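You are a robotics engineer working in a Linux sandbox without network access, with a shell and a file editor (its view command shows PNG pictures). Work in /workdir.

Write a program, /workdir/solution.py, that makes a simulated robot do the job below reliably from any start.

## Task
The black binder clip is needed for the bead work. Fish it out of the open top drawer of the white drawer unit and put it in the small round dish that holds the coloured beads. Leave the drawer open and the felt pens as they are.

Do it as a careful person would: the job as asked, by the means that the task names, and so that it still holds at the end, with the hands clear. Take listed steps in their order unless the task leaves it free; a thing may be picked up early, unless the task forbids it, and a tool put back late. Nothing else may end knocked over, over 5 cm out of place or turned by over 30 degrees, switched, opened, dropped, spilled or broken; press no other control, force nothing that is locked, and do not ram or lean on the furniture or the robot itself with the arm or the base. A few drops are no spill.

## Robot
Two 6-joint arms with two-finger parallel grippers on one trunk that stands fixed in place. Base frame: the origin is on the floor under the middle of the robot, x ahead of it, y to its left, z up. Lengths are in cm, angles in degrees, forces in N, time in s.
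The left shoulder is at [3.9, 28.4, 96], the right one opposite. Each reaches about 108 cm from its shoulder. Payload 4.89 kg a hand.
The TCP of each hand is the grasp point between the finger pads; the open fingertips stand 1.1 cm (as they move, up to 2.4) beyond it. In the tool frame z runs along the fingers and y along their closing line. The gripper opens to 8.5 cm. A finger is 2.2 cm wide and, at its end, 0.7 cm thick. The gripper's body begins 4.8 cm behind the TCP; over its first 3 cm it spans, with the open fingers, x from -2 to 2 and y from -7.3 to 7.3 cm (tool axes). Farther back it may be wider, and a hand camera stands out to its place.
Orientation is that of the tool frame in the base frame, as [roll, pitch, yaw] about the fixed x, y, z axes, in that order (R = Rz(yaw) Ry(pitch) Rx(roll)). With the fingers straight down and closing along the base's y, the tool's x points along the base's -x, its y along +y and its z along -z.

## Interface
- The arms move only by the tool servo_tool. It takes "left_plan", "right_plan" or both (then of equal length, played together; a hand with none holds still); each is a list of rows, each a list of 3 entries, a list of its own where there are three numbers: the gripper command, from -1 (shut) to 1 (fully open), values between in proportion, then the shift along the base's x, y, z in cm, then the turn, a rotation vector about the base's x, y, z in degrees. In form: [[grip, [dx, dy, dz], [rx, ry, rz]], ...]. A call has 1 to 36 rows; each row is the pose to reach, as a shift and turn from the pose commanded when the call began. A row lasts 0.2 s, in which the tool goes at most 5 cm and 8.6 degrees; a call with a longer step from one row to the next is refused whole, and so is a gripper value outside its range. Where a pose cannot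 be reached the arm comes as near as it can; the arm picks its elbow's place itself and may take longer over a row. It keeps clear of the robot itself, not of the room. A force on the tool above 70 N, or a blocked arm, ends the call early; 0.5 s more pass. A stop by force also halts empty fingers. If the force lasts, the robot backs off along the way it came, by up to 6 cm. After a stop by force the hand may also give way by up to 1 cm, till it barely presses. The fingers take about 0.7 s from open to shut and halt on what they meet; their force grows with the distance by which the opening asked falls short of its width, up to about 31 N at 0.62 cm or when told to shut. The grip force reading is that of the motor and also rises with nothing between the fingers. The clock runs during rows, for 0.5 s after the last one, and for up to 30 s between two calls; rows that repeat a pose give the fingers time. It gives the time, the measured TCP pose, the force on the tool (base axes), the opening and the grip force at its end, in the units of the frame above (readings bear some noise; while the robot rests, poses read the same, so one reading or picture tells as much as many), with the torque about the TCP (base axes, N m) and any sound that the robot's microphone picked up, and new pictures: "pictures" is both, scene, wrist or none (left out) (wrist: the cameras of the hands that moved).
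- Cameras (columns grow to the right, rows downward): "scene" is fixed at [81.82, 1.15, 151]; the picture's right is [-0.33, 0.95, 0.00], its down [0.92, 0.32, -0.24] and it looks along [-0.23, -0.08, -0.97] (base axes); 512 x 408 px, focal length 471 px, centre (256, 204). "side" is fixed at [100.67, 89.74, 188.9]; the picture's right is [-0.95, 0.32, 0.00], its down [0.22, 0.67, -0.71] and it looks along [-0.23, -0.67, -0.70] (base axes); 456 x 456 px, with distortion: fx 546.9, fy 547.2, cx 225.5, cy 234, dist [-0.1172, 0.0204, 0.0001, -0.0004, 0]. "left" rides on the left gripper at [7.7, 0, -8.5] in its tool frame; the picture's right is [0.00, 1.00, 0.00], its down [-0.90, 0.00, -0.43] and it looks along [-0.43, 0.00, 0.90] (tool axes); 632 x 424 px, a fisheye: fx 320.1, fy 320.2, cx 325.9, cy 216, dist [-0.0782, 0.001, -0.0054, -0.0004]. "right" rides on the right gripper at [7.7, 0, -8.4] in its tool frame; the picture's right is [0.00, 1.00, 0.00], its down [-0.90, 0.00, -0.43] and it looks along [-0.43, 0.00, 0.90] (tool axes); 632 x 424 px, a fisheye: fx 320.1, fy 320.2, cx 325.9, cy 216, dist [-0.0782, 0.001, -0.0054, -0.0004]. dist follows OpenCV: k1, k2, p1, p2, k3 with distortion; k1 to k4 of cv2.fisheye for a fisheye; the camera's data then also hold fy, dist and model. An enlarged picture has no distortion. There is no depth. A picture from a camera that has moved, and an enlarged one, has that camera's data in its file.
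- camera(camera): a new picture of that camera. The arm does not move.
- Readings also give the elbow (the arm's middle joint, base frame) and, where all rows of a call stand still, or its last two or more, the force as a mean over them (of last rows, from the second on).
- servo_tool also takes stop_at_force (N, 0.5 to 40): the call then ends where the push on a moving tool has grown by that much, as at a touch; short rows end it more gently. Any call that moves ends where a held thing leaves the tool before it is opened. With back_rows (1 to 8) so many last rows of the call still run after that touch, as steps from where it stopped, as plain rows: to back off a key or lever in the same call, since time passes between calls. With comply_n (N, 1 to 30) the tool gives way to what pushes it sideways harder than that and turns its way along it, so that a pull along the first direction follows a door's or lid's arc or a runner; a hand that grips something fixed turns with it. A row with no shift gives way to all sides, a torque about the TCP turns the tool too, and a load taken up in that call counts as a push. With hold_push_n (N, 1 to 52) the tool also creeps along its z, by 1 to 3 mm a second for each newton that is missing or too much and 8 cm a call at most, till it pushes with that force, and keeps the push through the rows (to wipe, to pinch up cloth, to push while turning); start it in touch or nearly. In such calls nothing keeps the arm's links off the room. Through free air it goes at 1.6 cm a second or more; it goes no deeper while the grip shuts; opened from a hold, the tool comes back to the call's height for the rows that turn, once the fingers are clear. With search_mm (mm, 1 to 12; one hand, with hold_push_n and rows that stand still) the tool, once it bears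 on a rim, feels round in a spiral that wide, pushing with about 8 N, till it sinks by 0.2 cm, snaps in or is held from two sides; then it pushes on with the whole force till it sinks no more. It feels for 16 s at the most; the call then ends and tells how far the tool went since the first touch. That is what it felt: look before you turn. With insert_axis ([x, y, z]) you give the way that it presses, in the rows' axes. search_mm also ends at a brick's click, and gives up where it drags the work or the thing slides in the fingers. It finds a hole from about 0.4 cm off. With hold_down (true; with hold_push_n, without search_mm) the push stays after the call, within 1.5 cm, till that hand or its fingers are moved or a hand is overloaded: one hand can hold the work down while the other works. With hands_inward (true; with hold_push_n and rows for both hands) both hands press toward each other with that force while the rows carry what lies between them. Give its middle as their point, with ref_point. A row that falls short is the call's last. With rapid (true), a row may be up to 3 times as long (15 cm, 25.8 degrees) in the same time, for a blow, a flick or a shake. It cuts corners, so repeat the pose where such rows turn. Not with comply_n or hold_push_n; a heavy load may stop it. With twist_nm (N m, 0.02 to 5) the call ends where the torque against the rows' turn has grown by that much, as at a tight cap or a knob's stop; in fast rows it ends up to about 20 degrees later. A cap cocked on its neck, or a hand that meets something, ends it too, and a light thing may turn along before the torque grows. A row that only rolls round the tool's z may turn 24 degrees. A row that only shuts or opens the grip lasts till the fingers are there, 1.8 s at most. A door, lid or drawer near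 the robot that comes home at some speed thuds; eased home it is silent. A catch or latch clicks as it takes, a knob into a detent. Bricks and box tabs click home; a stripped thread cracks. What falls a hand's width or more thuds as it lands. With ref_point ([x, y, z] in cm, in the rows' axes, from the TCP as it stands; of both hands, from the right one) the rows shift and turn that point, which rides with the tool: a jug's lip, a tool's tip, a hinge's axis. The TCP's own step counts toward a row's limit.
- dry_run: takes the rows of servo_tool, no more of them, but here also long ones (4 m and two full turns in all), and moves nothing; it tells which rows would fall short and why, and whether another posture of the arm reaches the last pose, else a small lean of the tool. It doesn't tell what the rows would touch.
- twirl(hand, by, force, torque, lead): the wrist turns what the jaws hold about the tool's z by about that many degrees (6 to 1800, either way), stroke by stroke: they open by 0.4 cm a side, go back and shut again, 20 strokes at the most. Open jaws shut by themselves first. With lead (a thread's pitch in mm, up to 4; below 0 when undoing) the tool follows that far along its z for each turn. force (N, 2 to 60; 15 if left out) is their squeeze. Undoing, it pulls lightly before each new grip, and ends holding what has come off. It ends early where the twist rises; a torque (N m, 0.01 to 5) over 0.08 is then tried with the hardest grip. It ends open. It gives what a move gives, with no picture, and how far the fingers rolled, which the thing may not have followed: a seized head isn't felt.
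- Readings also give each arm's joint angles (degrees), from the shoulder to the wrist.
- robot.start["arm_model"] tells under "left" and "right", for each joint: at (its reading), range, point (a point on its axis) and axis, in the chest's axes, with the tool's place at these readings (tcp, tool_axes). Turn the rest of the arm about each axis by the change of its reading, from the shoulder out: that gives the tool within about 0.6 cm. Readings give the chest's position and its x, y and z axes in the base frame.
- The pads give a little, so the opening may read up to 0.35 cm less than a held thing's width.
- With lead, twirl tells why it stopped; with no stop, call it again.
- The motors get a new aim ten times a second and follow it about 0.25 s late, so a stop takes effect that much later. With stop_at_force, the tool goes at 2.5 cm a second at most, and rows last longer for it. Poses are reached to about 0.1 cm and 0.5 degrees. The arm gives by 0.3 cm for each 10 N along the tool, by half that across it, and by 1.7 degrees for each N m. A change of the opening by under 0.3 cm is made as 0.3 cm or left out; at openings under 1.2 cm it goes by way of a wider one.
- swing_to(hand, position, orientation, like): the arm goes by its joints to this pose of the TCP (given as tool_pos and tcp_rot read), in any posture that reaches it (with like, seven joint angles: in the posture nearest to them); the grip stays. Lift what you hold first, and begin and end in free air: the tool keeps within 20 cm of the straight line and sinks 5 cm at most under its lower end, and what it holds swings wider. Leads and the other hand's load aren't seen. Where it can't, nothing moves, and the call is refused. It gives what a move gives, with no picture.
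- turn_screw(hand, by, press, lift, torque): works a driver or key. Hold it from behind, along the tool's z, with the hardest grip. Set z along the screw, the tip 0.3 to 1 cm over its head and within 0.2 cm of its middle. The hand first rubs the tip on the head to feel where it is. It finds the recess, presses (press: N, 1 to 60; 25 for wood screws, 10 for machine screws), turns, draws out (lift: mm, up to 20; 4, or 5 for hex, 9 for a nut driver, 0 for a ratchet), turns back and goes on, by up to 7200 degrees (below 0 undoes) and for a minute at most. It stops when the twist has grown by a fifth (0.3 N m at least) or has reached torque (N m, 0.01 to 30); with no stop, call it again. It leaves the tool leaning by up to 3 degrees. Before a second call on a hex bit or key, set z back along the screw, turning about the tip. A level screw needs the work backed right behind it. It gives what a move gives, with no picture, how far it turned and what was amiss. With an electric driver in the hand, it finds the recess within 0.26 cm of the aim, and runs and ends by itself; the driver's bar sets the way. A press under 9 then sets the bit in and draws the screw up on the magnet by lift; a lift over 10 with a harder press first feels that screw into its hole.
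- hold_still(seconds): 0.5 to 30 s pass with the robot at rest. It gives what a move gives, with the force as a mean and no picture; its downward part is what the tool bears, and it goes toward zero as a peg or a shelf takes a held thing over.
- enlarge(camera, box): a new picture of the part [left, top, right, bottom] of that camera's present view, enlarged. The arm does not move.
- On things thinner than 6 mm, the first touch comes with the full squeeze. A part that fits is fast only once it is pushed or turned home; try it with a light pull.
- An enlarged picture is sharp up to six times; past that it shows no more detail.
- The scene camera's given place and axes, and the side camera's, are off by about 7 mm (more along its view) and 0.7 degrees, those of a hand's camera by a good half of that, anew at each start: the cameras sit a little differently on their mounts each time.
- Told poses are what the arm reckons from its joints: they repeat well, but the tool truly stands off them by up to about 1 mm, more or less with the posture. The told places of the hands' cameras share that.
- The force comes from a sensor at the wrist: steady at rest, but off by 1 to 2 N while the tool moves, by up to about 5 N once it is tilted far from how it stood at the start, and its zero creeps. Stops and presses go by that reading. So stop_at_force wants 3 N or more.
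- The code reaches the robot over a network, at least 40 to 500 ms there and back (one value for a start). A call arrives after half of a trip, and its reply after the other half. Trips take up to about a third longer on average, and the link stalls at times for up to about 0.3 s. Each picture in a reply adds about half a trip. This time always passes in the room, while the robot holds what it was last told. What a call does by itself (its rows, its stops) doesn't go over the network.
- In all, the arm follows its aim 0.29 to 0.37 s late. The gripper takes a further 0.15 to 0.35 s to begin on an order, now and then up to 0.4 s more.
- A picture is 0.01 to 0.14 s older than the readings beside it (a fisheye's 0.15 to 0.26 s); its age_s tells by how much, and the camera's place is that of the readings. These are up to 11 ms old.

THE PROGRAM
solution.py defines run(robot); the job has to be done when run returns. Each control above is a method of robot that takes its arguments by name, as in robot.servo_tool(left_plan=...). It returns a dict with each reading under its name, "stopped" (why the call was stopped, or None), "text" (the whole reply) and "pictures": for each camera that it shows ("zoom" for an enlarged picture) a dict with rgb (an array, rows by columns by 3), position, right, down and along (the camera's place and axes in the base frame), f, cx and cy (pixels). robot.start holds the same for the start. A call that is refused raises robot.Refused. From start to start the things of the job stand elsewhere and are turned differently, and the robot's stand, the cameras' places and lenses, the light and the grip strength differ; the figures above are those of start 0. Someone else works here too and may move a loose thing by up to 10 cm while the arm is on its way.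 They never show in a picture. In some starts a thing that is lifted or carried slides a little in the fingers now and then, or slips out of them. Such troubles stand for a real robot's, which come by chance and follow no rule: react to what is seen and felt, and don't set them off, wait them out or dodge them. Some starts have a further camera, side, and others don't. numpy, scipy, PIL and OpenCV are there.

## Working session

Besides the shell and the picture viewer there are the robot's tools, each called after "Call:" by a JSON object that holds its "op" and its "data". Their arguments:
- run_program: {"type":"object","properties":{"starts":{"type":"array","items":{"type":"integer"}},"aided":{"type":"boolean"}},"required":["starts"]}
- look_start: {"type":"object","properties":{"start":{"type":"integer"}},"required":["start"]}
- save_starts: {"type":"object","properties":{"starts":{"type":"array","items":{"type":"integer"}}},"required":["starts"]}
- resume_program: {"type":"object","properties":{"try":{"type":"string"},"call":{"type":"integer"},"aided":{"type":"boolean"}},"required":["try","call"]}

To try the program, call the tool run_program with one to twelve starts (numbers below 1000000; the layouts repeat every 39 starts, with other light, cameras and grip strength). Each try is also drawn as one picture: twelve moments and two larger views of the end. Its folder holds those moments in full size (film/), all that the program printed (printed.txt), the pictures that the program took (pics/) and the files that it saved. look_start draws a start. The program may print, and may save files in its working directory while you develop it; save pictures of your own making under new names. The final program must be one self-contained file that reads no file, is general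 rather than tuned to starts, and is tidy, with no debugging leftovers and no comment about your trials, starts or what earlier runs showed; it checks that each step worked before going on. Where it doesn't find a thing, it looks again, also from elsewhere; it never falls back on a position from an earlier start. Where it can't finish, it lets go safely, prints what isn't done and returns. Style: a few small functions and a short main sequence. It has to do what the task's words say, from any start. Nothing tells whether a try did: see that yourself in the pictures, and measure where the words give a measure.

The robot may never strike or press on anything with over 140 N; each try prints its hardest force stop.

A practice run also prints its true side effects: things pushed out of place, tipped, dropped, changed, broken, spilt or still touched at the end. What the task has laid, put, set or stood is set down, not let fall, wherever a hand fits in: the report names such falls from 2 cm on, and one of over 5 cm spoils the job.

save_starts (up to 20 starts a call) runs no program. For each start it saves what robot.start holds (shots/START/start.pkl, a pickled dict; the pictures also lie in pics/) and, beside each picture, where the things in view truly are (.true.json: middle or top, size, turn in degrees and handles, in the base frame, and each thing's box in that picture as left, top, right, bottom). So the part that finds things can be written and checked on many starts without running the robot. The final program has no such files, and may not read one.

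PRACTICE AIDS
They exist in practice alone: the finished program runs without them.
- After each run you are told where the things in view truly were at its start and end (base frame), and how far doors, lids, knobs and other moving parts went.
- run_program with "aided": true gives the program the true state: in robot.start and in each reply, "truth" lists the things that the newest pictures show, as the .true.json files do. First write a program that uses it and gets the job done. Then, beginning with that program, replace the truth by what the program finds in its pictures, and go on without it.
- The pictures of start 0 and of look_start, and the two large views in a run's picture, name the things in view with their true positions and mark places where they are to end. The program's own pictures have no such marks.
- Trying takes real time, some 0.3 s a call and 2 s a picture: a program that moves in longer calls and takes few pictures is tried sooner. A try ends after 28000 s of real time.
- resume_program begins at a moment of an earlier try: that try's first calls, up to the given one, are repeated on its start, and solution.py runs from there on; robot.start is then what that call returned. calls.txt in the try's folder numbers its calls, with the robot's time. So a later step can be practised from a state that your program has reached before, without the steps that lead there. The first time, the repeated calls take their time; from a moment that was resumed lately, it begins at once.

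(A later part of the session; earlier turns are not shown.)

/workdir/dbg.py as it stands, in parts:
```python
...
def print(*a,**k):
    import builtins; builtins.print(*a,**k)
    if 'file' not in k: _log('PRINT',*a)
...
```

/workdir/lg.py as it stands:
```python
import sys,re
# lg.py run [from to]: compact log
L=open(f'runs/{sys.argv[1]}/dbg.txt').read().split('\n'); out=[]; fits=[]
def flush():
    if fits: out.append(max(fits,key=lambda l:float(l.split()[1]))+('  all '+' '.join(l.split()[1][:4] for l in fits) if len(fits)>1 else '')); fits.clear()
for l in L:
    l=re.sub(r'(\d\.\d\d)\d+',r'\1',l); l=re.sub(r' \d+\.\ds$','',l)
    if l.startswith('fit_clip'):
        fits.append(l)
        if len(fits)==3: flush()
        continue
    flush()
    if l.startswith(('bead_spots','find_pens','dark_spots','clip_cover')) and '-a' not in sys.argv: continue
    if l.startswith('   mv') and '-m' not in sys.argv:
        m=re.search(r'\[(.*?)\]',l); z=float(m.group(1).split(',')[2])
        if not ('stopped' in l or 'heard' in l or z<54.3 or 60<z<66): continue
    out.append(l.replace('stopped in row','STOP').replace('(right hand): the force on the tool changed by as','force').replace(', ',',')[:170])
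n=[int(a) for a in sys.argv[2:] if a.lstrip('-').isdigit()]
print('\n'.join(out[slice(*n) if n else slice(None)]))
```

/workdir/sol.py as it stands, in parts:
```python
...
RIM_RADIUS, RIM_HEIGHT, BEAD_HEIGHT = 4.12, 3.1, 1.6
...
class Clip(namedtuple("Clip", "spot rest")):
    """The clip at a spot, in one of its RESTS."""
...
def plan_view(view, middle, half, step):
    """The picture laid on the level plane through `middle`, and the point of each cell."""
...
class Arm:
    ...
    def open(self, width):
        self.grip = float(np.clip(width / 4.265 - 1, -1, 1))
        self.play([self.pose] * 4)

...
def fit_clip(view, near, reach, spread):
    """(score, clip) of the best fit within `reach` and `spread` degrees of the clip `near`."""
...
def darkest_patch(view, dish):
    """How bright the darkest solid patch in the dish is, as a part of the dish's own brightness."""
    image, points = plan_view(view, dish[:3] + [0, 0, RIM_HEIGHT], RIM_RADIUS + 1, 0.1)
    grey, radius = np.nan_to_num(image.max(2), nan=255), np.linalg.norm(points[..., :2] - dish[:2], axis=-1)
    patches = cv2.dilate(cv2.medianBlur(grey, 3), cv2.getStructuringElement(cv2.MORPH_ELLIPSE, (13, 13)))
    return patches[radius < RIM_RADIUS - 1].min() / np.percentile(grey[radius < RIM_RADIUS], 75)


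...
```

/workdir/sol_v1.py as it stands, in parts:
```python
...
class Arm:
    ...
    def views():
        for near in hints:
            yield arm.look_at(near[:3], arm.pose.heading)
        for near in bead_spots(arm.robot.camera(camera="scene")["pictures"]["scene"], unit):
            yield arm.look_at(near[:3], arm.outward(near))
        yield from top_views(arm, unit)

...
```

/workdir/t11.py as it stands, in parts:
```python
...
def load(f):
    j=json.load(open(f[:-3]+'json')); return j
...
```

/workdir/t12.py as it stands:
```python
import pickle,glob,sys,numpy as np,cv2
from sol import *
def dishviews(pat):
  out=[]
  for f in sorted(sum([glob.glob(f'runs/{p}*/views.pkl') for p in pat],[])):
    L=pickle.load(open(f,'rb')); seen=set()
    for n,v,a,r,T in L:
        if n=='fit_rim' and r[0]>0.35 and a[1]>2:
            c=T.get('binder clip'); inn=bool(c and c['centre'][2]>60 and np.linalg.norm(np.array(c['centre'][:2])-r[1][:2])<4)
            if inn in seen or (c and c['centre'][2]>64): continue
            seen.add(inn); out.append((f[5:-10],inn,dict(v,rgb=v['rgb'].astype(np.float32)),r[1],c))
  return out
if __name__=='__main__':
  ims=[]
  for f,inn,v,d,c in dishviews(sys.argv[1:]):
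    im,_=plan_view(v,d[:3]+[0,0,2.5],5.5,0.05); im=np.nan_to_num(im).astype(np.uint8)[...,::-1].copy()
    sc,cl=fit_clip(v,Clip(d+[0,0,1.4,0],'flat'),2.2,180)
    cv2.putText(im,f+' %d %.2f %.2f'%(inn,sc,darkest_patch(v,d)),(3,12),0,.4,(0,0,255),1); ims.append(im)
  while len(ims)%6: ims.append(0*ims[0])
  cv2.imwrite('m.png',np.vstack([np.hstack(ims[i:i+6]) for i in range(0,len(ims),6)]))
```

Call:
{"op": "run_program", "data": {"starts": [17,21,26,28,29,30,31,32,37,38], "aided": true}}

```text
start 17: the program ran to its end; ended at 68 s after 49 calls; force stops 0; side effects: none; picture: runs/019_start17/film.png
truly, at the start (base frame, cm): binder clip middle [59.7, -1.9, 49.9], turned -73.0 degrees; bead dish top [89.9, -5.1, 60.4], turned -116.0 degrees; pink felt pen middle [57.8, 10.3, 49.5], turned -168.0 degrees; orange felt pen middle [60.8, 10.3, 49.5], turned -168.0 degrees; purple felt pen middle [63.8, 10.3, 49.5], turned -168.0 degrees; teal felt pen middle [66.8, 10.3, 49.5], turned -168.0 degrees; brown felt pen middle [69.8, 10.3, 49.5], turned -168.0 degrees; pink felt pen cap middle [57.9, 5.5, 49.5], turned -170.0 degrees; orange felt pen cap middle [60.9, 5.5, 49.5], turned -170.0 degrees; purple felt pen cap middle [63.9, 5.5, 49.5], turned -170.0 degrees; teal felt pen cap middle [66.9, 5.5, 49.5], turned -170.0 degrees; top drawer unit drawer middle [70.8, 5.0, 50.3], slid to 30.0 (shut 0.0, open 45.5); brown felt pen cap middle [69.9, 5.5, 49.5], turned -170.0 degrees
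truly, at the end (base frame, cm): binder clip middle [89.9, -5.3, 62.3], turned -157.0 degrees; bead dish top [89.9, -5.1, 60.4], turned -116.0 degrees; bead dish middle [89.9, -5.1, 61.6], turned -116.0 degrees; wooden bead middle [88.4, -4.9, 61.0], turned -116.0 degrees; wooden bead middle [89.2, -6.5, 61.0], turned -116.0 degrees; wooden bead middle [89.6, -3.6, 61.0], turned -116.0 degrees; wooden bead middle [91.0, -6.1, 61.0], turned -115.0 degrees; wooden bead middle [91.3, -4.4, 61.0], turned -116.0 degrees; cover of the winter sticker book middle [98.0, 14.0, 61.0], turned to -0.0 degrees (shut 0.0, open 183.0); winter sticker book middle [98.0, 14.0, 60.5], turned -86.0 degrees; top drawer unit drawer middle [70.8, 5.0, 50.3], slid to 30.0 (shut 0.0, open 45.5); brown felt pen cap middle [69.9, 5.5, 49.5], turned -170.0 degrees; teal felt pen cap middle [66.9, 5.5, 49.5], turned -170.0 degrees; brown felt pen middle [69.8, 10.3, 49.5], turned -168.0 degrees; white washi tape middle [122.0, 3.0, 60.7], turned -50.0 degrees; purple felt pen cap middle [63.9, 5.5, 49.5], turned -170.0 degrees
truly, parts that move: top drawer unit drawer slides from 0 (shut) to 455 (open) mm: 300 at the start, 300 to 300 on the way, 300 at the end; cover of the winter sticker book turns from 0 (shut) to 183 (open) degrees: -0 at the start, -0 to -0 on the way, -0 at the end

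start 21: the program ran to its end; ended at 429 s after 450 calls; force stops 0; side effects: none; picture: runs/019_start21/film.png
truly, at the start (base frame, cm): binder clip middle [80.5, 11.6, 49.9], turned 63.0 degrees; bead dish top [90.8, -9.4, 60.4], turned -161.0 degrees; eraser middle [95.0, 44.0, 75.6], turned -60.0 degrees
truly, at the end (base frame, cm): binder clip middle [90.2, -8.6, 62.9], turned -70.0 degrees; bead dish top [90.8, -9.4, 60.4], turned -161.0 degrees; wooden bead middle [92.2, -8.4, 61.0], turned -62.0 degrees; wooden bead middle [92.5, -10.1, 61.0], turned -163.0 degrees; bead dish middle [90.8, -9.4, 61.6], turned -161.0 degrees; wooden bead middle [90.8, -11.0, 61.0], turned -161.0 degrees; wooden bead middle [89.3, -10.0, 61.0], turned -161.0 degrees; wooden bead middle [88.8, -8.6, 61.0], turned -157.0 degrees; cover of the winter sticker book middle [103.0, 14.0, 61.0], turned to -0.0 degrees (shut 0.0, open 183.0); winter sticker book middle [103.0, 14.0, 60.5], turned -86.0 degrees; white washi tape middle [127.0, 3.0, 60.7], turned -50.0 degrees; brown washi tape middle [129.0, -4.0, 60.7], turned -31.0 degrees; orange washi tape middle [129.0, 10.0, 60.7], turned -43.0 degrees; purple washi tape middle [127.0, 17.0, 60.7], turned -87.0 degrees; top drawer unit drawer middle [75.8, 5.0, 50.3], slid to 30.0 (shut 0.0, open 45.5); brown felt pen cap middle [74.9, 5.5, 49.5], turned -170.0 degrees
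truly, parts that move: top drawer unit drawer slides from 0 (shut) to 455 (open) mm: 300 at the start, 300 to 300 on the way, 300 at the end; cover of the winter sticker book turns from 0 (shut) to 183 (open) degrees: -0 at the start, -0 to -0 on the way, -0 at the end; middle drawer unit drawer slides from 0 (shut) to 455 (open) mm: 0 at the start, 0 to 0 on the way, 0 at the end
Setback: the clip is no longer where it was seen.
Setback: stopped in row 10 (right hand): the held thing left the tool; the commanded pose is now the measured one.
Setback: no viewpoint is within reach.
Setback: no viewpoint is within reach.
Setback: no viewpoint is within reach.
Setback: no viewpoint is within reach.
Setback: no viewpoint is within reach.
Setback: no viewpoint is within reach.
Setback: no viewpoint is within reach.
Setback: no viewpoint is within reach.
Not done: the clip was not seen to lie in the dish.

start 26: the program ran to its end; ended at 93 s after 68 calls; force stops 0; side effects: none; picture: runs/019_start26/film.png
truly, at the start (base frame, cm): binder clip middle [59.5, -2.3, 49.9], turned -59.0 degrees; bead dish top [84.6, -4.1, 60.4], turned 93.0 degrees; eraser middle [90.0, 44.0, 75.6], turned -60.0 degrees; pink felt pen middle [57.8, 10.3, 49.5], turned -168.0 degrees; orange felt pen middle [60.8, 10.3, 49.5], turned -168.0 degrees; purple felt pen middle [63.8, 10.3, 49.5], turned -168.0 degrees; teal felt pen middle [66.8, 10.3, 49.5], turned -168.0 degrees; brown felt pen middle [69.8, 10.3, 49.5], turned -168.0 degrees
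truly, at the end (base frame, cm): binder clip middle [84.5, -4.2, 62.3], turned -56.0 degrees; bead dish top [84.6, -4.1, 60.4], turned 93.0 degrees; bead dish middle [84.6, -4.1, 61.6], turned 93.0 degrees; wooden bead middle [86.1, -3.5, 61.0], turned 93.0 degrees; wooden bead middle [84.5, -2.6, 61.0], turned 93.0 degrees; wooden bead middle [85.6, -5.3, 61.0], turned 93.0 degrees; wooden bead middle [83.1, -3.7, 61.0], turned 93.0 degrees; wooden bead middle [83.8, -5.4, 61.0], turned 93.0 degrees; cover of the winter sticker book middle [98.0, 14.0, 61.0], turned to -0.0 degrees (shut 0.0, open 183.0); winter sticker book middle [98.0, 14.0, 60.5], turned -86.0 degrees; top drawer unit drawer middle [70.8, 5.0, 50.3], slid to 29.99 (shut 0.0, open 45.5); brown felt pen cap middle [69.9, 5.5, 49.5], turned -170.0 degrees; teal felt pen cap middle [66.9, 5.5, 49.5], turned -170.0 degrees; brown felt pen middle [69.8, 10.3, 49.5], turned -168.0 degrees; purple felt pen cap middle [63.9, 5.5, 49.5], turned -170.0 degrees; teal felt pen middle [66.8, 10.3, 49.5], turned -168.0 degrees
truly, parts that move: top drawer unit drawer slides from 0 (shut) to 455 (open) mm: 300 at the start, 299.9 to 300 on the way, 299.9 at the end; cover of the winter sticker book turns from 0 (shut) to 183 (open) degrees: -0 at the start, -0 to -0 on the way, -0 at the end
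Setback: the fingers did not get hold of the clip.

start 28: the program ran to its end; ended at 59 s after 43 calls; force stops 0; side effects: none; picture: runs/019_start28/film.png
truly, at the start (base frame, cm): binder clip middle [74.8, -4.2, 49.9], turned 13.0 degrees; bead dish top [94.3, -4.9, 60.4], turned 0.0 degrees; wooden bead middle [93.0, -5.8, 61.0], turned 0.0 degrees; wooden bead middle [94.8, -6.4, 61.0], turned 0.0 degrees; bead dish middle [94.3, -4.9, 61.6], turned 0.0 degrees; wooden bead middle [93.0, -4.0, 61.0], turned 0.0 degrees; eraser middle [95.0, 44.0, 75.6], turned -60.0 degrees; wooden bead middle [95.8, -4.9, 61.0], turned 0.0 degrees; wooden bead middle [94.8, -3.4, 61.0], turned 0.0 degrees
truly, at the end (base frame, cm): binder clip middle [94.3, -5.1, 62.3], turned 72.0 degrees; bead dish top [94.3, -4.9, 60.4], turned 0.0 degrees; bead dish middle [94.3, -4.9, 61.6], turned 0.0 degrees; wooden bead middle [95.9, -5.0, 61.0], turned 0.0 degrees; wooden bead middle [93.0, -5.8, 61.0], turned 0.0 degrees; wooden bead middle [94.8, -6.4, 61.0], turned 0.0 degrees; wooden bead middle [93.0, -4.0, 61.0], turned 0.0 degrees; wooden bead middle [94.8, -3.4, 61.0], turned 0.0 degrees; cover of the winter sticker book middle [103.0, 14.0, 61.0], turned to -0.0 degrees (shut 0.0, open 183.0); winter sticker book middle [103.0, 14.0, 60.5], turned -86.0 degrees; top drawer unit drawer middle [75.8, 5.0, 50.3], slid to 30.0 (shut 0.0, open 45.5); brown felt pen cap middle [74.9, 5.5, 49.5], turned -170.0 degrees; white washi tape middle [127.0, 3.0, 60.7], turned -50.0 degrees; teal felt pen cap middle [71.9, 5.5, 49.5], turned -170.0 degrees; brown washi tape middle [129.0, -4.0, 60.7], turned -31.0 degrees; brown felt pen middle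 [74.8, 10.3, 49.5], turned -168.0 degrees
truly, parts that move: top drawer unit drawer slides from 0 (shut) to 455 (open) mm: 300 at the start, 300 to 300 on the way, 300 at the end; cover of the winter sticker book turns from 0 (shut) to 183 (open) degrees: -0 at the start, -0 to -0 on the way, -0 at the end

start 29: the program ran to its end; ended at 91 s after 70 calls; force stops 0; side effects: none; picture: runs/019_start29/film.png
truly, at the start (base frame, cm): binder clip middle [63.3, -3.6, 49.9], turned 50.0 degrees; bead dish top [82.3, 0.6, 60.4], turned 8.0 degrees; eraser middle [85.0, 44.0, 75.6], turned -60.0 degrees; sticky notes middle [96.0, 43.0, 75.5], turned -82.0 degrees; planner cover middle [90.0, 58.4, 76.6], turned to -0.0 degrees (shut 0.0, open 178.0); disc-bound planner middle [90.0, 59.3, 76.0], turned -90.0 degrees; cover of the winter sticker book middle [93.0, 14.0, 61.0], turned to -0.0 degrees (shut 0.0, open 183.0); wooden bead middle [80.9, 1.3, 61.0], turned 8.0 degrees; wooden bead middle [82.6, 2.1, 61.0], turned 8.0 degrees; wooden bead middle [81.2, -0.5, 61.0], turned 8.0 degrees
truly, at the end (base frame, cm): binder clip middle [82.4, 0.8, 62.3], turned 49.0 degrees; bead dish top [82.3, 0.6, 60.4], turned 8.0 degrees; bead dish middle [82.3, 0.6, 61.6], turned 8.0 degrees; wooden bead middle [83.9, 0.8, 61.0], turned 8.0 degrees; wooden bead middle [82.6, 2.1, 61.0], turned 8.0 degrees; wooden bead middle [83.0, -0.8, 61.0], turned 8.0 degrees; wooden bead middle [80.9, 1.3, 61.0], turned 8.0 degrees; wooden bead middle [81.2, -0.5, 61.0], turned 8.0 degrees; cover of the winter sticker book middle [93.0, 14.0, 61.0], turned to -0.0 degrees (shut 0.0, open 183.0); winter sticker book middle [93.0, 14.0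, 60.5], turned -86.0 degrees; top drawer unit drawer middle [65.8, 5.0, 50.3], slid to 30.0 (shut 0.0, open 45.5); brown felt pen cap middle [64.9, 5.5, 49.5], turned -170.0 degrees; brown felt pen middle [64.8, 10.3, 49.5], turned -168.0 degrees; teal felt pen cap middle [61.9, 5.5, 49.5], turned -170.0 degrees; white washi tape middle [117.0, 3.0, 60.7], turned -50.0 degrees; teal felt pen middle [61.8, 10.3, 49.5], turned -168.0 degrees
truly, parts that move: planner cover turns from 0 (shut) to 178 (open) degrees: -0 at the start, -0 to -0 on the way, -0 at the end; cover of the winter sticker book turns from 0 (shut) to 183 (open) degrees: -0 at the start, -0 to -0 on the way, -0 at the end; top drawer unit drawer slides from 0 (shut) to 455 (open) mm: 300 at the start, 300 to 300 on the way, 300 at the end
Setback: the fingers did not get hold of the clip.

start 30: the program ran to its end; ended at 53 s after 43 calls; force stops 0; side effects: none; picture: runs/019_start30/film.png
truly, at the start (base frame, cm): binder clip middle [77.3, 8.0, 49.9], turned -124.0 degrees; bead dish top [88.8, -1.9, 60.4], turned 28.0 degrees; pink felt pen middle [57.8, 10.3, 49.5], turned -168.0 degrees; orange felt pen middle [60.8, 10.3, 49.5], turned -168.0 degrees; purple felt pen middle [63.8, 10.3, 49.5], turned -168.0 degrees; teal felt pen middle [66.8, 10.3, 49.5], turned -168.0 degrees; brown felt pen middle [69.8, 10.3, 49.5], turned -168.0 degrees; pink felt pen cap middle [57.9, 5.5, 49.5], turned -170.0 degrees; orange felt pen cap middle [60.9, 5.5, 49.5], turned -170.0 degrees; purple felt pen cap middle [63.9, 5.5, 49.5], turned -170.0 degrees; teal felt pen cap middle [66.9, 5.5, 49.5], turned -170.0 degrees; top drawer unit drawer middle [70.8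, 5.0, 50.3], slid to 30.0 (shut 0.0, open 45.5); eraser middle [90.0, 44.0, 75.6], turned -60.0 degrees; brown felt pen cap middle [69.9, 5.5, 49.5], turned -170.0 degrees; wooden bead middle [87.3, -1.7, 61.0], turned 28.0 degrees; wooden bead middle [88.5, -0.4, 61.0], turned 28.0 degrees
truly, at the end (base frame, cm): binder clip middle [89.3, -2.1, 62.3], turned -125.0 degrees; bead dish top [88.8, -1.9, 60.4], turned 28.0 degrees; bead dish middle [88.8, -1.9, 61.6], turned 28.0 degrees; wooden bead middle [88.1, -3.3, 61.0], turned 28.0 degrees; wooden bead middle [87.3, -1.7, 61.0], turned 28.0 degrees; wooden bead middle [89.9, -3.0, 61.0], turned 28.0 degrees; wooden bead middle [88.5, -0.4, 61.0], turned 28.0 degrees; wooden bead middle [90.2, -1.2, 61.0], turned 28.0 degrees; cover of the winter sticker book middle [98.0, 14.0, 61.0], turned to -0.0 degrees (shut 0.0, open 183.0); winter sticker book middle [98.0, 14.0, 60.5], turned -86.0 degrees; top drawer unit drawer middle [70.8, 5.0, 50.3], slid to 30.0 (shut 0.0, open 45.5); brown felt pen cap middle [69.9, 5.5, 49.5], turned -170.0 degrees; teal felt pen cap middle [66.9, 5.5, 49.5], turned -170.0 degrees; brown felt pen middle [69.8, 10.3, 49.5], turned -168.0 degrees; purple felt pen cap middle [63.9, 5.5, 49.5], turned -170.0 degrees; teal felt pen middle [66.8, 10.3, 49.5], turned -168.0 degrees
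truly, parts that move: top drawer unit drawer slides from 0 (shut) to 455 (open) mm: 300 at the start, 300 to 300 on the way, 300 at the end; cover of the winter sticker book turns from 0 (shut) to 183 (open) degrees: -0 at the start, -0 to -0 on the way, -0 at the end

start 31: the program ran to its end; ended at 60 s after 43 calls; force stops 0; side effects: none; picture: runs/019_start31/film.png
truly, at the start (base frame, cm): binder clip middle [61.6, -1.5, 49.9], turned 104.0 degrees; bead dish top [72.7, -11.5, 60.4], turned -48.0 degrees; eraser middle [75.0, 39.0, 75.6], turned -60.0 degrees; wooden bead middle [71.9, -12.8, 61.0], turned -48.0 degrees; wooden bead middle [73.7, -12.7, 61.0], turned -48.0 degrees; bead dish middle [72.7, -11.5, 61.6], turned -48.0 degrees; wooden bead middle [71.2, -11.2, 61.0], turned -48.0 degrees; wooden bead middle [74.1, -10.9, 61.0], turned -48.0 degrees; wooden bead middle [72.5, -10.0, 61.0], turned -48.0 degrees; sticky notes middle [86.0, 38.0, 75.5], turned -82.0 degrees; cover of the winter sticker book middle [83.0, 9.0, 61.0], turned to -0.0 degrees (shut 0.0, open 183.0); winter sticker book middle [83.0, 9.0, 60.5], turned -86.0 degrees; planner cover middle [80.0, 53.4, 76.6], turned to -0.0 degrees (shut 0.0, open 178.0); disc-bound planner middle [80.0, 54.3, 76.0], turned -90.0 degrees
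truly, at the end (base frame, cm): binder clip middle [72.3, -11.7, 62.3], turned 103.0 degrees; bead dish top [72.7, -11.5, 60.4], turned -48.0 degrees; bead dish middle [72.7, -11.5, 61.6], turned -48.0 degrees; wooden bead middle [74.2, -10.9, 61.0], turned -48.0 degrees; wooden bead middle [73.7, -12.7, 61.0], turned -48.0 degrees; wooden bead middle [72.5, -10.0, 61.0], turned -48.0 degrees; wooden bead middle [71.9, -12.8, 61.0], turned -48.0 degrees; wooden bead middle [71.2, -11.2, 61.0], turned -48.0 degrees; cover of the winter sticker book middle [83.0, 9.0, 61.0], turned to -0.0 degrees (shut 0.0, open 183.0); winter sticker book middle [83.0, 9.0, 60.5], turned -86.0 degrees; top drawer unit drawer middle [55.8, 0.0, 50.3], slid to 30.0 (shut 0.0, open 45.5); brown felt pen cap middle [54.9, 0.5, 49.5], turned -170.0 degrees; white washi tape middle [107.0, -2.0, 60.7], turned -50.0 degrees; teal felt pen cap middle [51.9, 0.5, 49.5], turned -170.0 degrees; brown washi tape middle [109.0, -9.0, 60.7], turned -31.0 degrees; brown felt pen middle [54.8, 5.3, 49.5], turned -168.0 degrees
truly, parts that move: cover of the winter sticker book turns from 0 (shut) to 183 (open) degrees: -0 at the start, -0 to -0 on the way, -0 at the end; planner cover turns from 0 (shut) to 178 (open) degrees: -0 at the start, -0 to -0 on the way, -0 at the end; top drawer unit drawer slides from 0 (shut) to 455 (open) mm: 300 at the start, 300 to 300 on the way, 300 at the end

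start 32: the program ran to its end; ended at 70 s after 49 calls; force stops 0; side effects: none; picture: runs/019_start32/film.png
truly, at the start (base frame, cm): binder clip middle [68.6, -2.2, 49.9], turned 102.0 degrees; bead dish top [84.7, -9.2, 60.4], turned 176.0 degrees; wooden bead middle [84.1, -10.7, 61.0], turned 176.0 degrees; wooden bead middle [83.2, -9.1, 61.0], turned 176.0 degrees; bead dish middle [84.7, -9.2, 61.6], turned 176.0 degrees; brown felt pen middle [69.8, 10.3, 49.5], turned -168.0 degrees; teal felt pen middle [66.8, 10.3, 49.5], turned -168.0 degrees; wooden bead middle [85.9, -10.2, 61.0], turned 176.0 degrees; wooden bead middle [84.3, -7.7, 61.0], turned 176.0 degrees; purple felt pen middle [63.8, 10.3, 49.5], turned -168.0 degrees; orange felt pen middle [60.8, 10.3, 49.5], turned -168.0 degrees; wooden bead middle [86.0, -8.4, 61.0], turned 176.0 degrees; cover of the winter sticker book middle [98.0, 14.0, 61.0], turned to -0.0 degrees (shut 0.0, open 183.0); top drawer unit drawer middle [70.8, 5.0, 50.3], slid to 30.0 (shut 0.0, open 45.5); winter sticker book middle [98.0, 14.0, 60.5], turned -86.0 degrees; pink felt pen middle [57.8, 10.3, 49.5], turned -168.0 degrees
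truly, at the end (base frame, cm): binder clip middle [84.6, -9.1, 62.3], turned 134.0 degrees; bead dish top [84.7, -9.2, 60.4], turned 176.0 degrees; bead dish middle [84.7, -9.2, 61.6], turned 176.0 degrees; wooden bead middle [86.0, -8.4, 61.0], turned 176.0 degrees; wooden bead middle [85.9, -10.2, 61.0], turned 176.0 degrees; wooden bead middle [84.3, -7.7, 61.0], turned 176.0 degrees; wooden bead middle [84.1, -10.6, 61.0], turned 176.0 degrees; wooden bead middle [83.2, -9.1, 61.0], turned 176.0 degrees; cover of the winter sticker book middle [98.0, 14.0, 61.0], turned to -0.0 degrees (shut 0.0, open 183.0); winter sticker book middle [98.0, 14.0, 60.5], turned -86.0 degrees; top drawer unit drawer middle [70.8, 5.0, 50.3], slid to 30.0 (shut 0.0, open 45.5); brown felt pen cap middle [69.9, 5.5, 49.5], turned -170.0 degrees; teal felt pen cap middle [66.9, 5.5, 49.5], turned -170.0 degrees; brown felt pen middle [69.8, 10.3, 49.5], turned -168.0 degrees; purple felt pen cap middle [63.9, 5.5, 49.5], turned -170.0 degrees; teal felt pen middle [66.8, 10.3, 49.5], turned -168.0 degrees
truly, parts that move: cover of the winter sticker book turns from 0 (shut) to 183 (open) degrees: -0 at the start, -0 to -0 on the way, -0 at the end; top drawer unit drawer slides from 0 (shut) to 455 (open) mm: 300 at the start, 300 to 300 on the way, 300 at the end

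start 37: the program ran to its end; ended at 71 s after 43 calls; force stops 0; side effects: none; picture: runs/019_start37/film.png
truly, at the start (base frame, cm): binder clip middle [60.4, -6.9, 49.9], turned -163.0 degrees; bead dish top [86.2, -11.1, 60.4], turned -121.0 degrees; eraser middle [90.0, 44.0, 75.6], turned -60.0 degrees; brown felt pen middle [69.8, 10.3, 49.5], turned -168.0 degrees; teal felt pen middle [66.8, 10.3, 49.5], turned -168.0 degrees; cover of the winter sticker book middle [98.0, 14.0, 61.0], turned to -0.0 degrees (shut 0.0, open 183.0); top drawer unit drawer middle [70.8, 5.0, 50.3], slid to 30.0 (shut 0.0, open 45.5); purple felt pen middle [63.8, 10.3, 49.5], turned -168.0 degrees; winter sticker book middle [98.0, 14.0, 60.5], turned -86.0 degrees; orange felt pen middle [60.8, 10.3, 49.5], turned -168.0 degrees; brown felt pen cap middle [69.9, 5.5, 49.5], turned -170.0 degrees; teal felt pen cap middle [66.9, 5.5, 49.5], turned -170.0 degrees; wooden bead middle [86.1, -9.6, 61.0], turned -121.0 degrees; wooden bead middle [84.7, -10.8, 61.0], turned -121.0 degrees; purple felt pen cap middle [63.9, 5.5, 49.5], turned -170.0 degrees; pink felt pen middle [57.8, 10.3, 49.5], turned -168.0 degrees
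truly, at the end (base frame, cm): binder clip middle [86.3, -11.5, 62.3], turned -169.0 degrees; bead dish top [86.2, -11.1, 60.4], turned -121.0 degrees; bead dish middle [86.2, -11.1, 61.6], turned -121.0 degrees; wooden bead middle [87.6, -10.5, 61.0], turned -121.0 degrees; wooden bead middle [86.0, -9.5, 61.0], turned -121.0 degrees; wooden bead middle [87.2, -12.2, 61.0], turned -120.0 degrees; wooden bead middle [85.4, -12.5, 61.0], turned -121.0 degrees; wooden bead middle [84.7, -10.8, 61.0], turned -121.0 degrees; cover of the winter sticker book middle [98.0, 14.0, 61.0], turned to -0.0 degrees (shut 0.0, open 183.0); winter sticker book middle [98.0, 14.0, 60.5], turned -86.0 degrees; top drawer unit drawer middle [70.8, 5.0, 50.3], slid to 30.0 (shut 0.0, open 45.5); brown felt pen cap middle [69.9, 5.5, 49.5], turned -170.0 degrees; teal felt pen cap middle [66.9, 5.5, 49.5], turned -170.0 degrees; white washi tape middle [122.0, 3.0, 60.7], turned -50.0 degrees; brown washi tape middle [124.0, -4.0, 60.7], turned -31.0 degrees; brown felt pen middle [69.8, 10.3, 49.5], turned -168.0 degrees
truly, parts that move: cover of the winter sticker book turns from 0 (shut) to 183 (open) degrees: -0 at the start, -0 to -0 on the way, -0 at the end; top drawer unit drawer slides from 0 (shut) to 455 (open) mm: 300 at the start, 300 to 300 on the way, 300 at the end

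start 38: the program ran to its end; ended at 102 s after 64 calls; force stops 0; side effects: none; picture: runs/019_start38/film.png
truly, at the start (base frame, cm): binder clip middle [65.1, -10.8, 49.9], turned -102.0 degrees; bead dish top [90.0, -12.9, 60.4], turned -19.0 degrees; purple felt pen middle [63.8, 5.3, 49.5], turned -168.0 degrees; orange felt pen middle [60.8, 5.3, 49.5], turned -168.0 degrees; teal felt pen middle [66.8, 5.3, 49.5], turned -168.0 degrees; pink felt pen middle [57.8, 5.3, 49.5], turned -168.0 degrees; brown felt pen middle [69.8, 5.3, 49.5], turned -168.0 degrees; top drawer unit drawer middle [70.8, 0.0, 50.3], slid to 30.0 (shut 0.0, open 45.5); purple felt pen cap middle [63.9, 0.5, 49.5], turned -170.0 degrees; orange felt pen cap middle [60.9, 0.5, 49.5], turned -170.0 degrees; teal felt pen cap middle [66.9, 0.5, 49.5], turned -170.0 degrees; eraser middle [90.0, 39.0, 75.6], turned -60.0 degrees; pink felt pen cap middle [57.9, 0.5, 49.5], turned -170.0 degrees; brown felt pen cap middle [69.9, 0.5, 49.5], turned -170.0 degrees; cover of the winter sticker book middle [98.0, 9.0, 61.0], turned to -0.0 degrees (shut 0.0, open 183.0); winter sticker book middle [98.0, 9.0, 60.5], turned -86.0 degrees
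truly, at the end (base frame, cm): binder clip middle [90.1, -13.4, 62.3], turned -101.0 degrees; bead dish top [90.0, -12.9, 60.4], turned -19.0 degrees; bead dish middle [90.0, -12.9, 61.6], turned -19.0 degrees; wooden bead middle [91.5, -13.4, 61.0], turned -20.0 degrees; wooden bead middle [90.9, -11.7, 61.0], turned -19.0 degrees; wooden bead middle [90.0, -14.5, 61.0], turned -19.0 degrees; wooden bead middle [89.1, -11.6, 61.0], turned -19.0 degrees; wooden bead middle [88.5, -13.3, 61.0], turned -20.0 degrees; cover of the winter sticker book middle [98.0, 9.0, 61.0], turned to -0.0 degrees (shut 0.0, open 183.0); winter sticker book middle [98.0, 9.0, 60.5], turned -86.0 degrees; white washi tape middle [122.0, -2.0, 60.7], turned -50.0 degrees; brown washi tape middle [124.0, -9.0, 60.7], turned -31.0 degrees; top drawer unit drawer middle [70.8, 0.0, 50.3], slid to 30.0 (shut 0.0, open 45.5); brown felt pen cap middle [69.9, 0.5, 49.5], turned -170.0 degrees; teal felt pen cap middle [66.9, 0.5, 49.5], turned -170.0 degrees; orange washi tape middle [124.0, 5.0, 60.7], turned -43.0 degrees
truly, parts that move: top drawer unit drawer slides from 0 (shut) to 455 (open) mm: 300 at the start, 300 to 300 on the way, 300 at the end; cover of the winter sticker book turns from 0 (shut) to 183 (open) degrees: -0 at the start, -0 to -0 on the way, -0 at the end
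Setback: the fingers did not get hold of the clip.
```

```bash
cd /workdir && python3 lg.py 019_start21 0 75 -m | grep -v "fit_clip 0.[12]" | cut -c1-150 | head -64; grep -n "" runs/018_start17/calls.txt | sed -n 20,40p | cut -c1-120
```

```text
find_unit [85.49,4.9,0.0,-0.22]
   mv t 9.4 [70.45,4.96,75.98] w 8.51 F [0.2,-0.2,0.3] 
refine_unit [85.39,5.0,0.0,0.03]
   mv t 16.1 [88.68,-10.63,70.39] w 8.51 F [0.0,0.5,0.4] 
fit_rim 0.81 [90.59,-9.44,60.0,0.0]
   mv t 19.4 [75.41,2.05,76.04] w 8.51 F [0.3,0.1,-0.4] 
fit_clip 0.79 flat [81.9, 10.84, 49.0, 63.0] | true [82.03, 10.82, 49.9] 63.0 0  all 0.79 0.37 0.31
plan_grasp [81.26,11.17,51.73] h 333 p -26 r 0 w 3.2 op 4.4 gap 1.91 c 1.93
   mv t 24.8 [73.93,14.87,68.5] w 8.51 F [0.3,0.6,0.5] 
   mv t 27.1 [78.89,12.28,57.13] w 8.51 F [-0.2,0.5,0.7] 
fit_clip 0.07 flat [83.65, 12.19, 49.0, 88.0] | true [82.7, 1.27, 49.9] 61.0 0
PRINT Setback: the clip is no longer where it was seen.
   mv t 30.4 [73.98,14.86,68.5] w 8.51 F [0.3,0.7,0.7] 
   mv t 33.7 [88.41,-10.29,70.4] w 8.51 F [-0.1,0.1,0.1] 
fit_rim 0.82 [90.59,-9.44,60.0,0.0]
   mv t 37.0 [75.41,1.98,75.99] w 8.51 F [0.3,-0.4,-0.1] 
fit_clip 0.67 flat [82.64, 1.34, 49.0, 60.0] | true [82.7, 1.27, 49.9] 61.0 0  all 0.67 0.43 0.25
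plan_grasp [82.02,1.7,51.73] h 330 p -26 r 0 w 3.2 op 4.4 gap 1.25 c 2.06
   mv t 42.3 [74.95,5.85,68.48] w 8.51 F [-0.1,0.4,0.7] 
   mv t 44.6 [79.74,2.95,57.11] w 8.51 F [0.1,0.6,0.7] 
fit_clip 0.74 flat [82.64, 1.29, 49.0, 62.0] | true [82.7, 1.27, 49.9] 61.0 0
   mv t 47.7 [79.74,2.97,57.14] w 4.4 F [-0.4,0.9,0.8] 
   mv t 49.4 [80.89,2.32,54.42] w 4.4 F [-0.3,0.6,1.3] 
   mv t 51.7 [81.97,1.7,51.74] w 4.4 F [-0.4,0.7,0.9] 
   mv t 53.9 [82.0,1.7,51.73] w 3.25 F [-0.2,0.7,1.1] 
   mv t 57.0 [74.94,5.74,68.52] w 3.19 F [-0.3,0.5,0.8] 
plan_release [90.99,-9.4,64.49] 11.06 [-29.44,-5.76]
   mv t 61.0 [87.59,-10.1,70.52] w 0.0 F [-0.8,-0.4,0.0] STOP 10 (right hand): the held thing left the tool; the comm
PRINT Setback: STOP 10 (right hand): the held thing left the tool; the commanded pose is now the measured one.
   mv t 63.6 [87.59,-10.1,70.54] w 8.48 F [-0.7,-0.5,-0.4] 
   mv t 66.2 [88.38,-10.25,70.43] w 8.48 F [-0.6,-0.2,0.1] 
fit_rim 0.82 [90.64,-9.44,60.0,0.0]
   mv t 69.5 [75.47,1.96,75.95] w 8.48 F [0.0,0.0,-0.1] 
   mv t 74.1 [70.34,5.04,76.03] w 8.48 F [0.1,-0.2,-0.3] 
fit_clip 0.34 on_its_en [70.98, 7.49, 49.0, 175.0] | true [88.58, -9.19, 62.9] -70.0 97  all 0.33 0.15 0.34
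   mv t 77.8 [70.37,5.01,70.04] w 8.48 F [-0.5,-0.1,0.6] 
   mv t 82.7 [75.42,11.98,75.96] w 8.48 F [-0.4,-0.5,-0.1] 
   mv t 88.0 [67.39,-4.04,75.99] w 8.48 F [-0.1,0.1,-0.2] 
fit_clip 0.30 flat [92.7, 19.3, 49.0, 89.0] | true [88.58, -9.19, 62.9] -70.0 97  all 0.30 0.23 0.18
   mv t 93.9 [93.24,-4.03,70.52] w 8.48 F [0.0,-0.5,-0.2] 
fit_clip 0.37 flat [108.04, 9.26, 60.0, 94.0] | true [88.58, -9.19, 62.9] -70.0 97  all 0.37 0.20 0.23
   mv t 98.7 [88.62,10.95,68.99] w 8.48 F [-0.1,-0.9,-0.3] 
fit_clip 0.33 flat [106.44, 18.66, 60.0, 65.0] | true [88.58, -9.19, 62.9] -70.0 97  all 0.33 0.17 0.17
fit_clip 0.41 on_its_en [94.89, 8.01, 60.0, 98.0] | true [88.58, -9.19, 62.9] -70.0 97  all 0.33 0.31 0.41
   mv t 105.1 [100.88,-7.51,68.49] w 8.48 F [-0.9,0.0,-0.7] 
PRINT Setback: no viewpoint is within reach.
   mv t 112.8 [88.51,-10.24,70.44] w 8.48 F [0.2,-0.6,-0.1] 
fit_rim 0.81 [90.59,-9.44,60.0,0.0]
   mv t 116.3 [75.35,1.95,75.97] w 8.48 F [-0.2,-0.4,0.0] 
   mv t 120.8 [70.35,5.04,76.01] w 8.48 F [0.1,-0.5,0.1] 
fit_clip 0.43 on_its_ba [58.51, -10.96, 49.0, -101.0] | true [88.58, -9.19, 62.9] -70.0 97  all 0.20 0.43 0.43
fit_clip 0.36 on_its_en [72.76, 7.24, 49.0, 156.0] | true [88.58, -9.19, 62.9] -70.0 97  all 0.33 0.17 0.36
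   mv t 126.1 [70.46,4.94,70.0] w 8.48 F [-0.2,0.1,0.3] 
fit_clip 0.31 flat [96.49, 19.4, 49.0, 88.0] | true [88.58, -9.19, 62.9] -70.0 97  all 0.31 0.18 0.20
20:20 22.2 s enlarge
21:21 22.9 s dry_run
22:22 24.4 s servo_tool
23:23 24.6 s camera
24:24 25.0 s enlarge
25:25 27.3 s dry_run
26:26 29.2 s servo_tool
27:27 31.3 s servo_tool
28:28 31.6 s camera
29:29 31.9 s enlarge
30:30 34.4 s servo_tool
31:31 34.6 s dry_run
32:32 37.3 s servo_tool
33:33 37.6 s camera
34:34 38.0 s enlarge
35:35 38.3 s dry_run
36:36 40.6 s servo_tool
37:37 40.9 s camera
38:38 41.4 s enlarge
39:39 42.1 s enlarge
40:40 43.9 s dry_run
```

View /workdir/runs/019_start21/film.png

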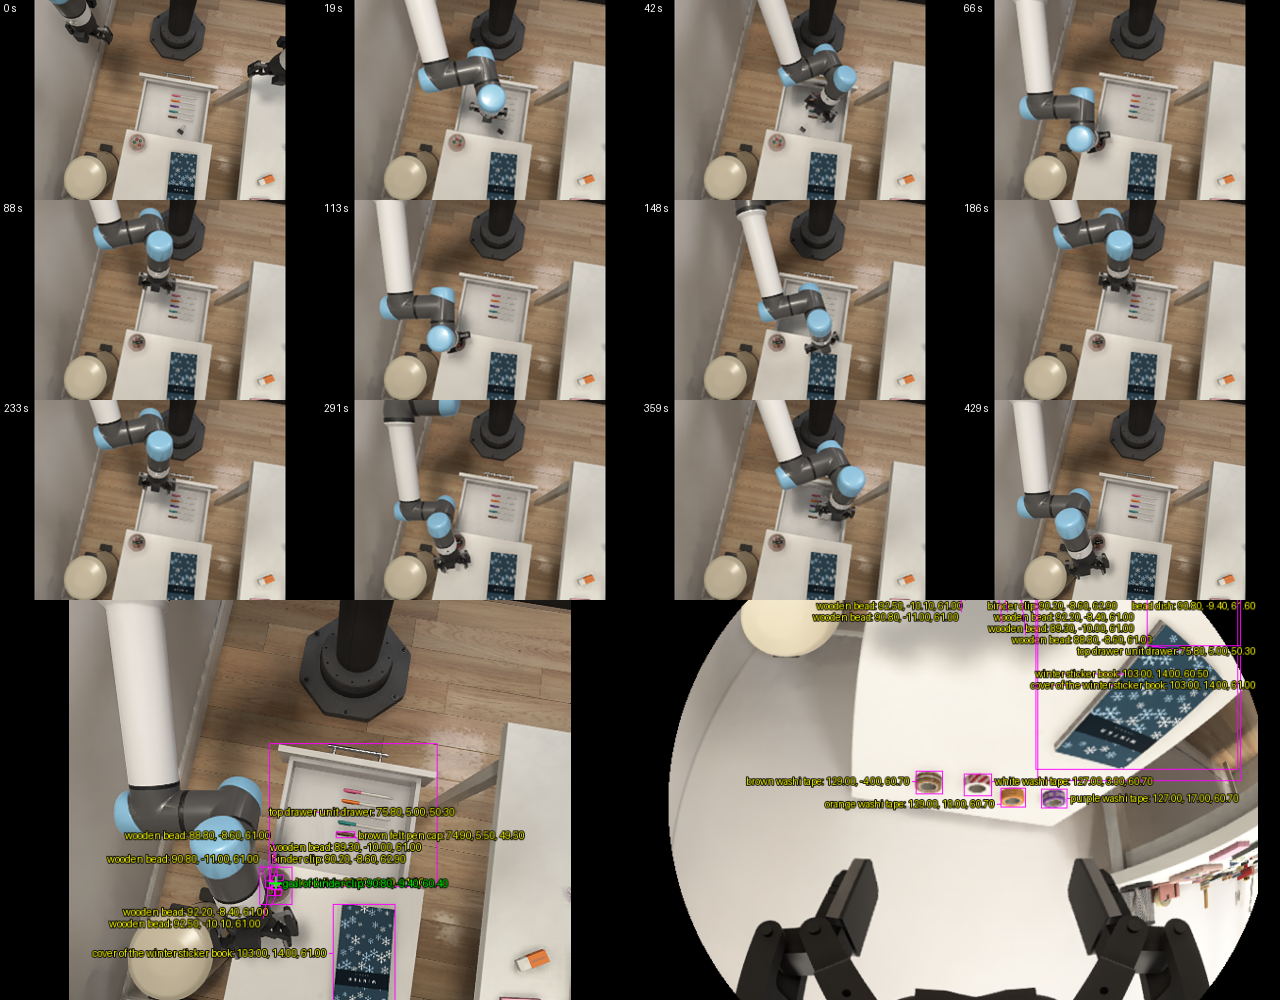

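```bash
cd /workdir && cat > t20.py <<'E'
from t12 import *
from multiprocessing import Pool
def job(x):
    f,inn,v,d,c=x
    return f,inn,fit_clip(v,Clip(d+[0,0,1.4,0],'flat'),2.2,180)[0],darkest_patch(v,d),c and c['tilt']
def dv(pat):
  out=[]
  for f in sorted(sum([glob.glob(f'runs/{p}*/views.pkl') for p in pat],[])):
    L=[x for x in pickle.load(open(f,'rb')) if x[0]=='fit_rim' and x[3][0]>0.66 and x[2][1]>2]
    if not L: continue
    for inn,x in ((False,L[0]),(True,L[-1])):
        n,v,a,r,T=x; c=T.get('binder clip')
        if inn and f[5:-10] in('017_start4','017_start5','018_start17'): continue
        out.append((f[5:-10],inn,dict(v,rgb=v['rgb'].astype(np.float32)),r[1],c))
  return out
if __name__=='__main__':
  D=dv(sys.argv[1:]); R=Pool().map(job,D); pickle.dump(D,open('dish.pkl','wb'))
  for inn in (False,True):
    print(inn,'fit',np.sort([r[2] for r in R if r[1]==inn]).round(2)); print('patch',np.sort([r[3] for r in R if r[1]==inn]).round(2))
  print([(r[0],round(float(r[2]),2),round(float(r[3]),2),r[4]) for r in R if r[1] and r[2]<.62])
E
OMP_NUM_THREADS=1 python3 t20.py 015 016 017 018 019
```

```text
False fit [0.33 0.34 0.36 0.37 0.38 0.38 0.38 0.39 0.39 0.39 0.39 0.39 0.4  0.4
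 0.4  0.4  0.4  0.41 0.41 0.42 0.42 0.42 0.43 0.43 0.43 0.43 0.43 0.43
 0.44 0.44 0.44 0.45 0.45 0.45 0.45 0.45 0.46 0.46 0.46 0.46 0.47 0.47
 0.47 0.54 0.72]
patch [0.39 0.4  0.41 0.41 0.41 0.41 0.42 0.42 0.42 0.42 0.42 0.43 0.43 0.44
 0.44 0.44 0.45 0.45 0.45 0.45 0.45 0.45 0.46 0.46 0.47 0.47 0.47 0.47
 0.48 0.48 0.48 0.48 0.49 0.49 0.49 0.49 0.49 0.49 0.5  0.5  0.5  0.51
 0.52 0.53 0.54]
True fit [0.35 0.4  0.53 0.55 0.57 0.59 0.61 0.62 0.64 0.64 0.66 0.66 0.66 0.67
 0.68 0.69 0.69 0.7  0.7  0.7  0.71 0.71 0.71 0.71 0.71 0.71 0.72 0.72
 0.72 0.72 0.72 0.72 0.73 0.73 0.75 0.75 0.75 0.76 0.76 0.77 0.77 0.83]
patch [0.19 0.2  0.21 0.21 0.21 0.22 0.22 0.23 0.24 0.24 0.24 0.25 0.25 0.27
 0.27 0.27 0.28 0.28 0.3  0.31 0.31 0.31 0.32 0.33 0.33 0.33 0.35 0.35
 0.35 0.36 0.36 0.4  0.4  0.42 0.42 0.42 0.43 0.45 0.46 0.46 0.48 0.48]
[('015_start14', 0.4, 0.45, 0), ('015_start3', 0.62, 0.4, 7), ('016_start20', 0.55, 0.48, 19), ('016_start8', 0.53, 0.46, 20), ('017_start27', 0.35, 0.27, 97), ('018_start19', 0.61, 0.31, None), ('019_start21', 0.57, 0.22, 97), ('019_start30', 0.59, 0.48, 2)]
```

```bash
cd /workdir && rm -f m.png && cat > t21.py <<'E'
from t20 import *
D=pickle.load(open('dish.pkl','rb')); R=Pool().map(job,D)
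sel=[i for i,r in enumerate(R) if (r[1] and r[2]<.62) or (not r[1] and r[2]>.465)]
ims=[]
for i in sel:
    f,inn,v,d,c=D[i]
    im,_=plan_view(v,d[:3]+[0,0,2.5],5.2,0.05); im=np.nan_to_num(im).astype(np.uint8)[...,::-1].copy()
    cv2.putText(im,f+' %d %.2f %.2f'%(inn,R[i][2],R[i][3]),(3,12),0,.4,(0,0,255),1); ims.append(im)
while len(ims)%6: ims.append(0*ims[0])
cv2.imwrite('m.png',np.vstack([np.hstack(ims[i:i+6]) for i in range(0,len(ims),6)]))
E
OMP_NUM_THREADS=1 python3 t21.py
```

```text
(no output)
```

View /workdir/m.png

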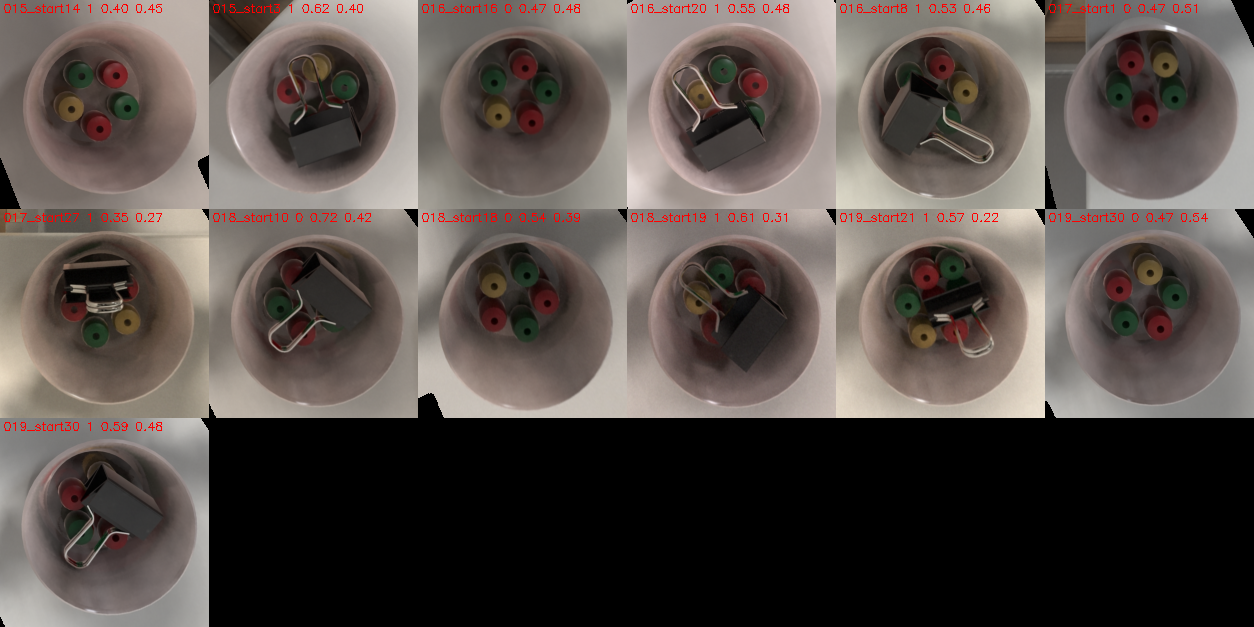

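```bash
cd /workdir && cat > t22.py <<'E'
import pickle,glob,sys,numpy as np,cv2
from sol import *
def look(view,dish):
    image,points=plan_view(view,dish[:3]+[0,0,BEAD_HEIGHT],RIM_RADIUS+1,0.1)
    inside=np.linalg.norm(points[...,:2]-dish[:2],axis=-1)<3.3
    tone=np.log(cv2.GaussianBlur(np.nan_to_num(image),(0,0),1)+10)
    return tone-np.percentile(tone[inside],80,axis=0),inside
def feats(a,b):
    (A,m),(B,_)=a,b; out=[]
    for th in (0.2,0.3):
        k=np.ones((5,5),np.uint8)
        lo,hi=cv2.erode(A,k),cv2.dilate(A,k)
        out.append((((B<lo-th)|(B>hi+th)).any(2)&m).sum()/100)
    out.append((((B.max(2)<cv2.erode(A.max(2),k)-0.2))&m).sum()/100)
    return out
pos,neg=[],[]
for f in sorted(sum([glob.glob(f'runs/{p}*/views.pkl') for p in sys.argv[1:]],[])):
    L=[x for x in pickle.load(open(f,'rb')) if x[0]=='fit_rim' and x[3][0]>0.66 and x[2][1]>2]
    if len(L)<2 or f[5:-10] in ('018_start10',): continue
    V=[look(dict(x[1],rgb=x[1]['rgb'].astype(np.float32)),x[3][1]) for x in L]; n=f[5:-10]
    done=n not in ('017_start4','017_start5','018_start17','015_start14')
    if done: pos.append((n,*feats(V[0],V[-1])))
    for v in V[1:(-1 if done else None)][:1 if n=='019_start21' else 3]: neg.append((n,*feats(V[0],v)))
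for k in (1,2,3):
    print('pos',[(p[0][2:],float(p[k])) for p in sorted(pos,key=lambda p:p[k])[:4]]); print('neg',[(p[0][2:],float(p[k])) for p in sorted(neg,key=lambda p:-p[k])[:4]])
print(len(pos),len(neg))
E
OMP_NUM_THREADS=1 python3 t22.py 015 016 017 018 019
```

```text
pos [('6_start25', 4.42), ('7_start8', 4.87), ('7_start34', 5.01), ('9_start26', 5.44)]
neg [('5_start3', 8.16), ('6_start8', 7.66), ('6_start8', 7.56), ('6_start8', 7.48)]
pos [('6_start25', 2.76), ('7_start8', 3.08), ('5_start4', 3.14), ('7_start34', 3.16)]
neg [('5_start3', 5.08), ('6_start8', 4.98), ('6_start8', 4.93), ('6_start8', 4.84)]
pos [('6_start25', 0.17), ('7_start8', 0.34), ('7_start34', 0.81), ('8_start4', 1.75)]
neg [('5_start3', 4.8), ('5_start3', 4.11), ('5_start3', 3.96), ('6_start8', 2.91)]
40 26
```

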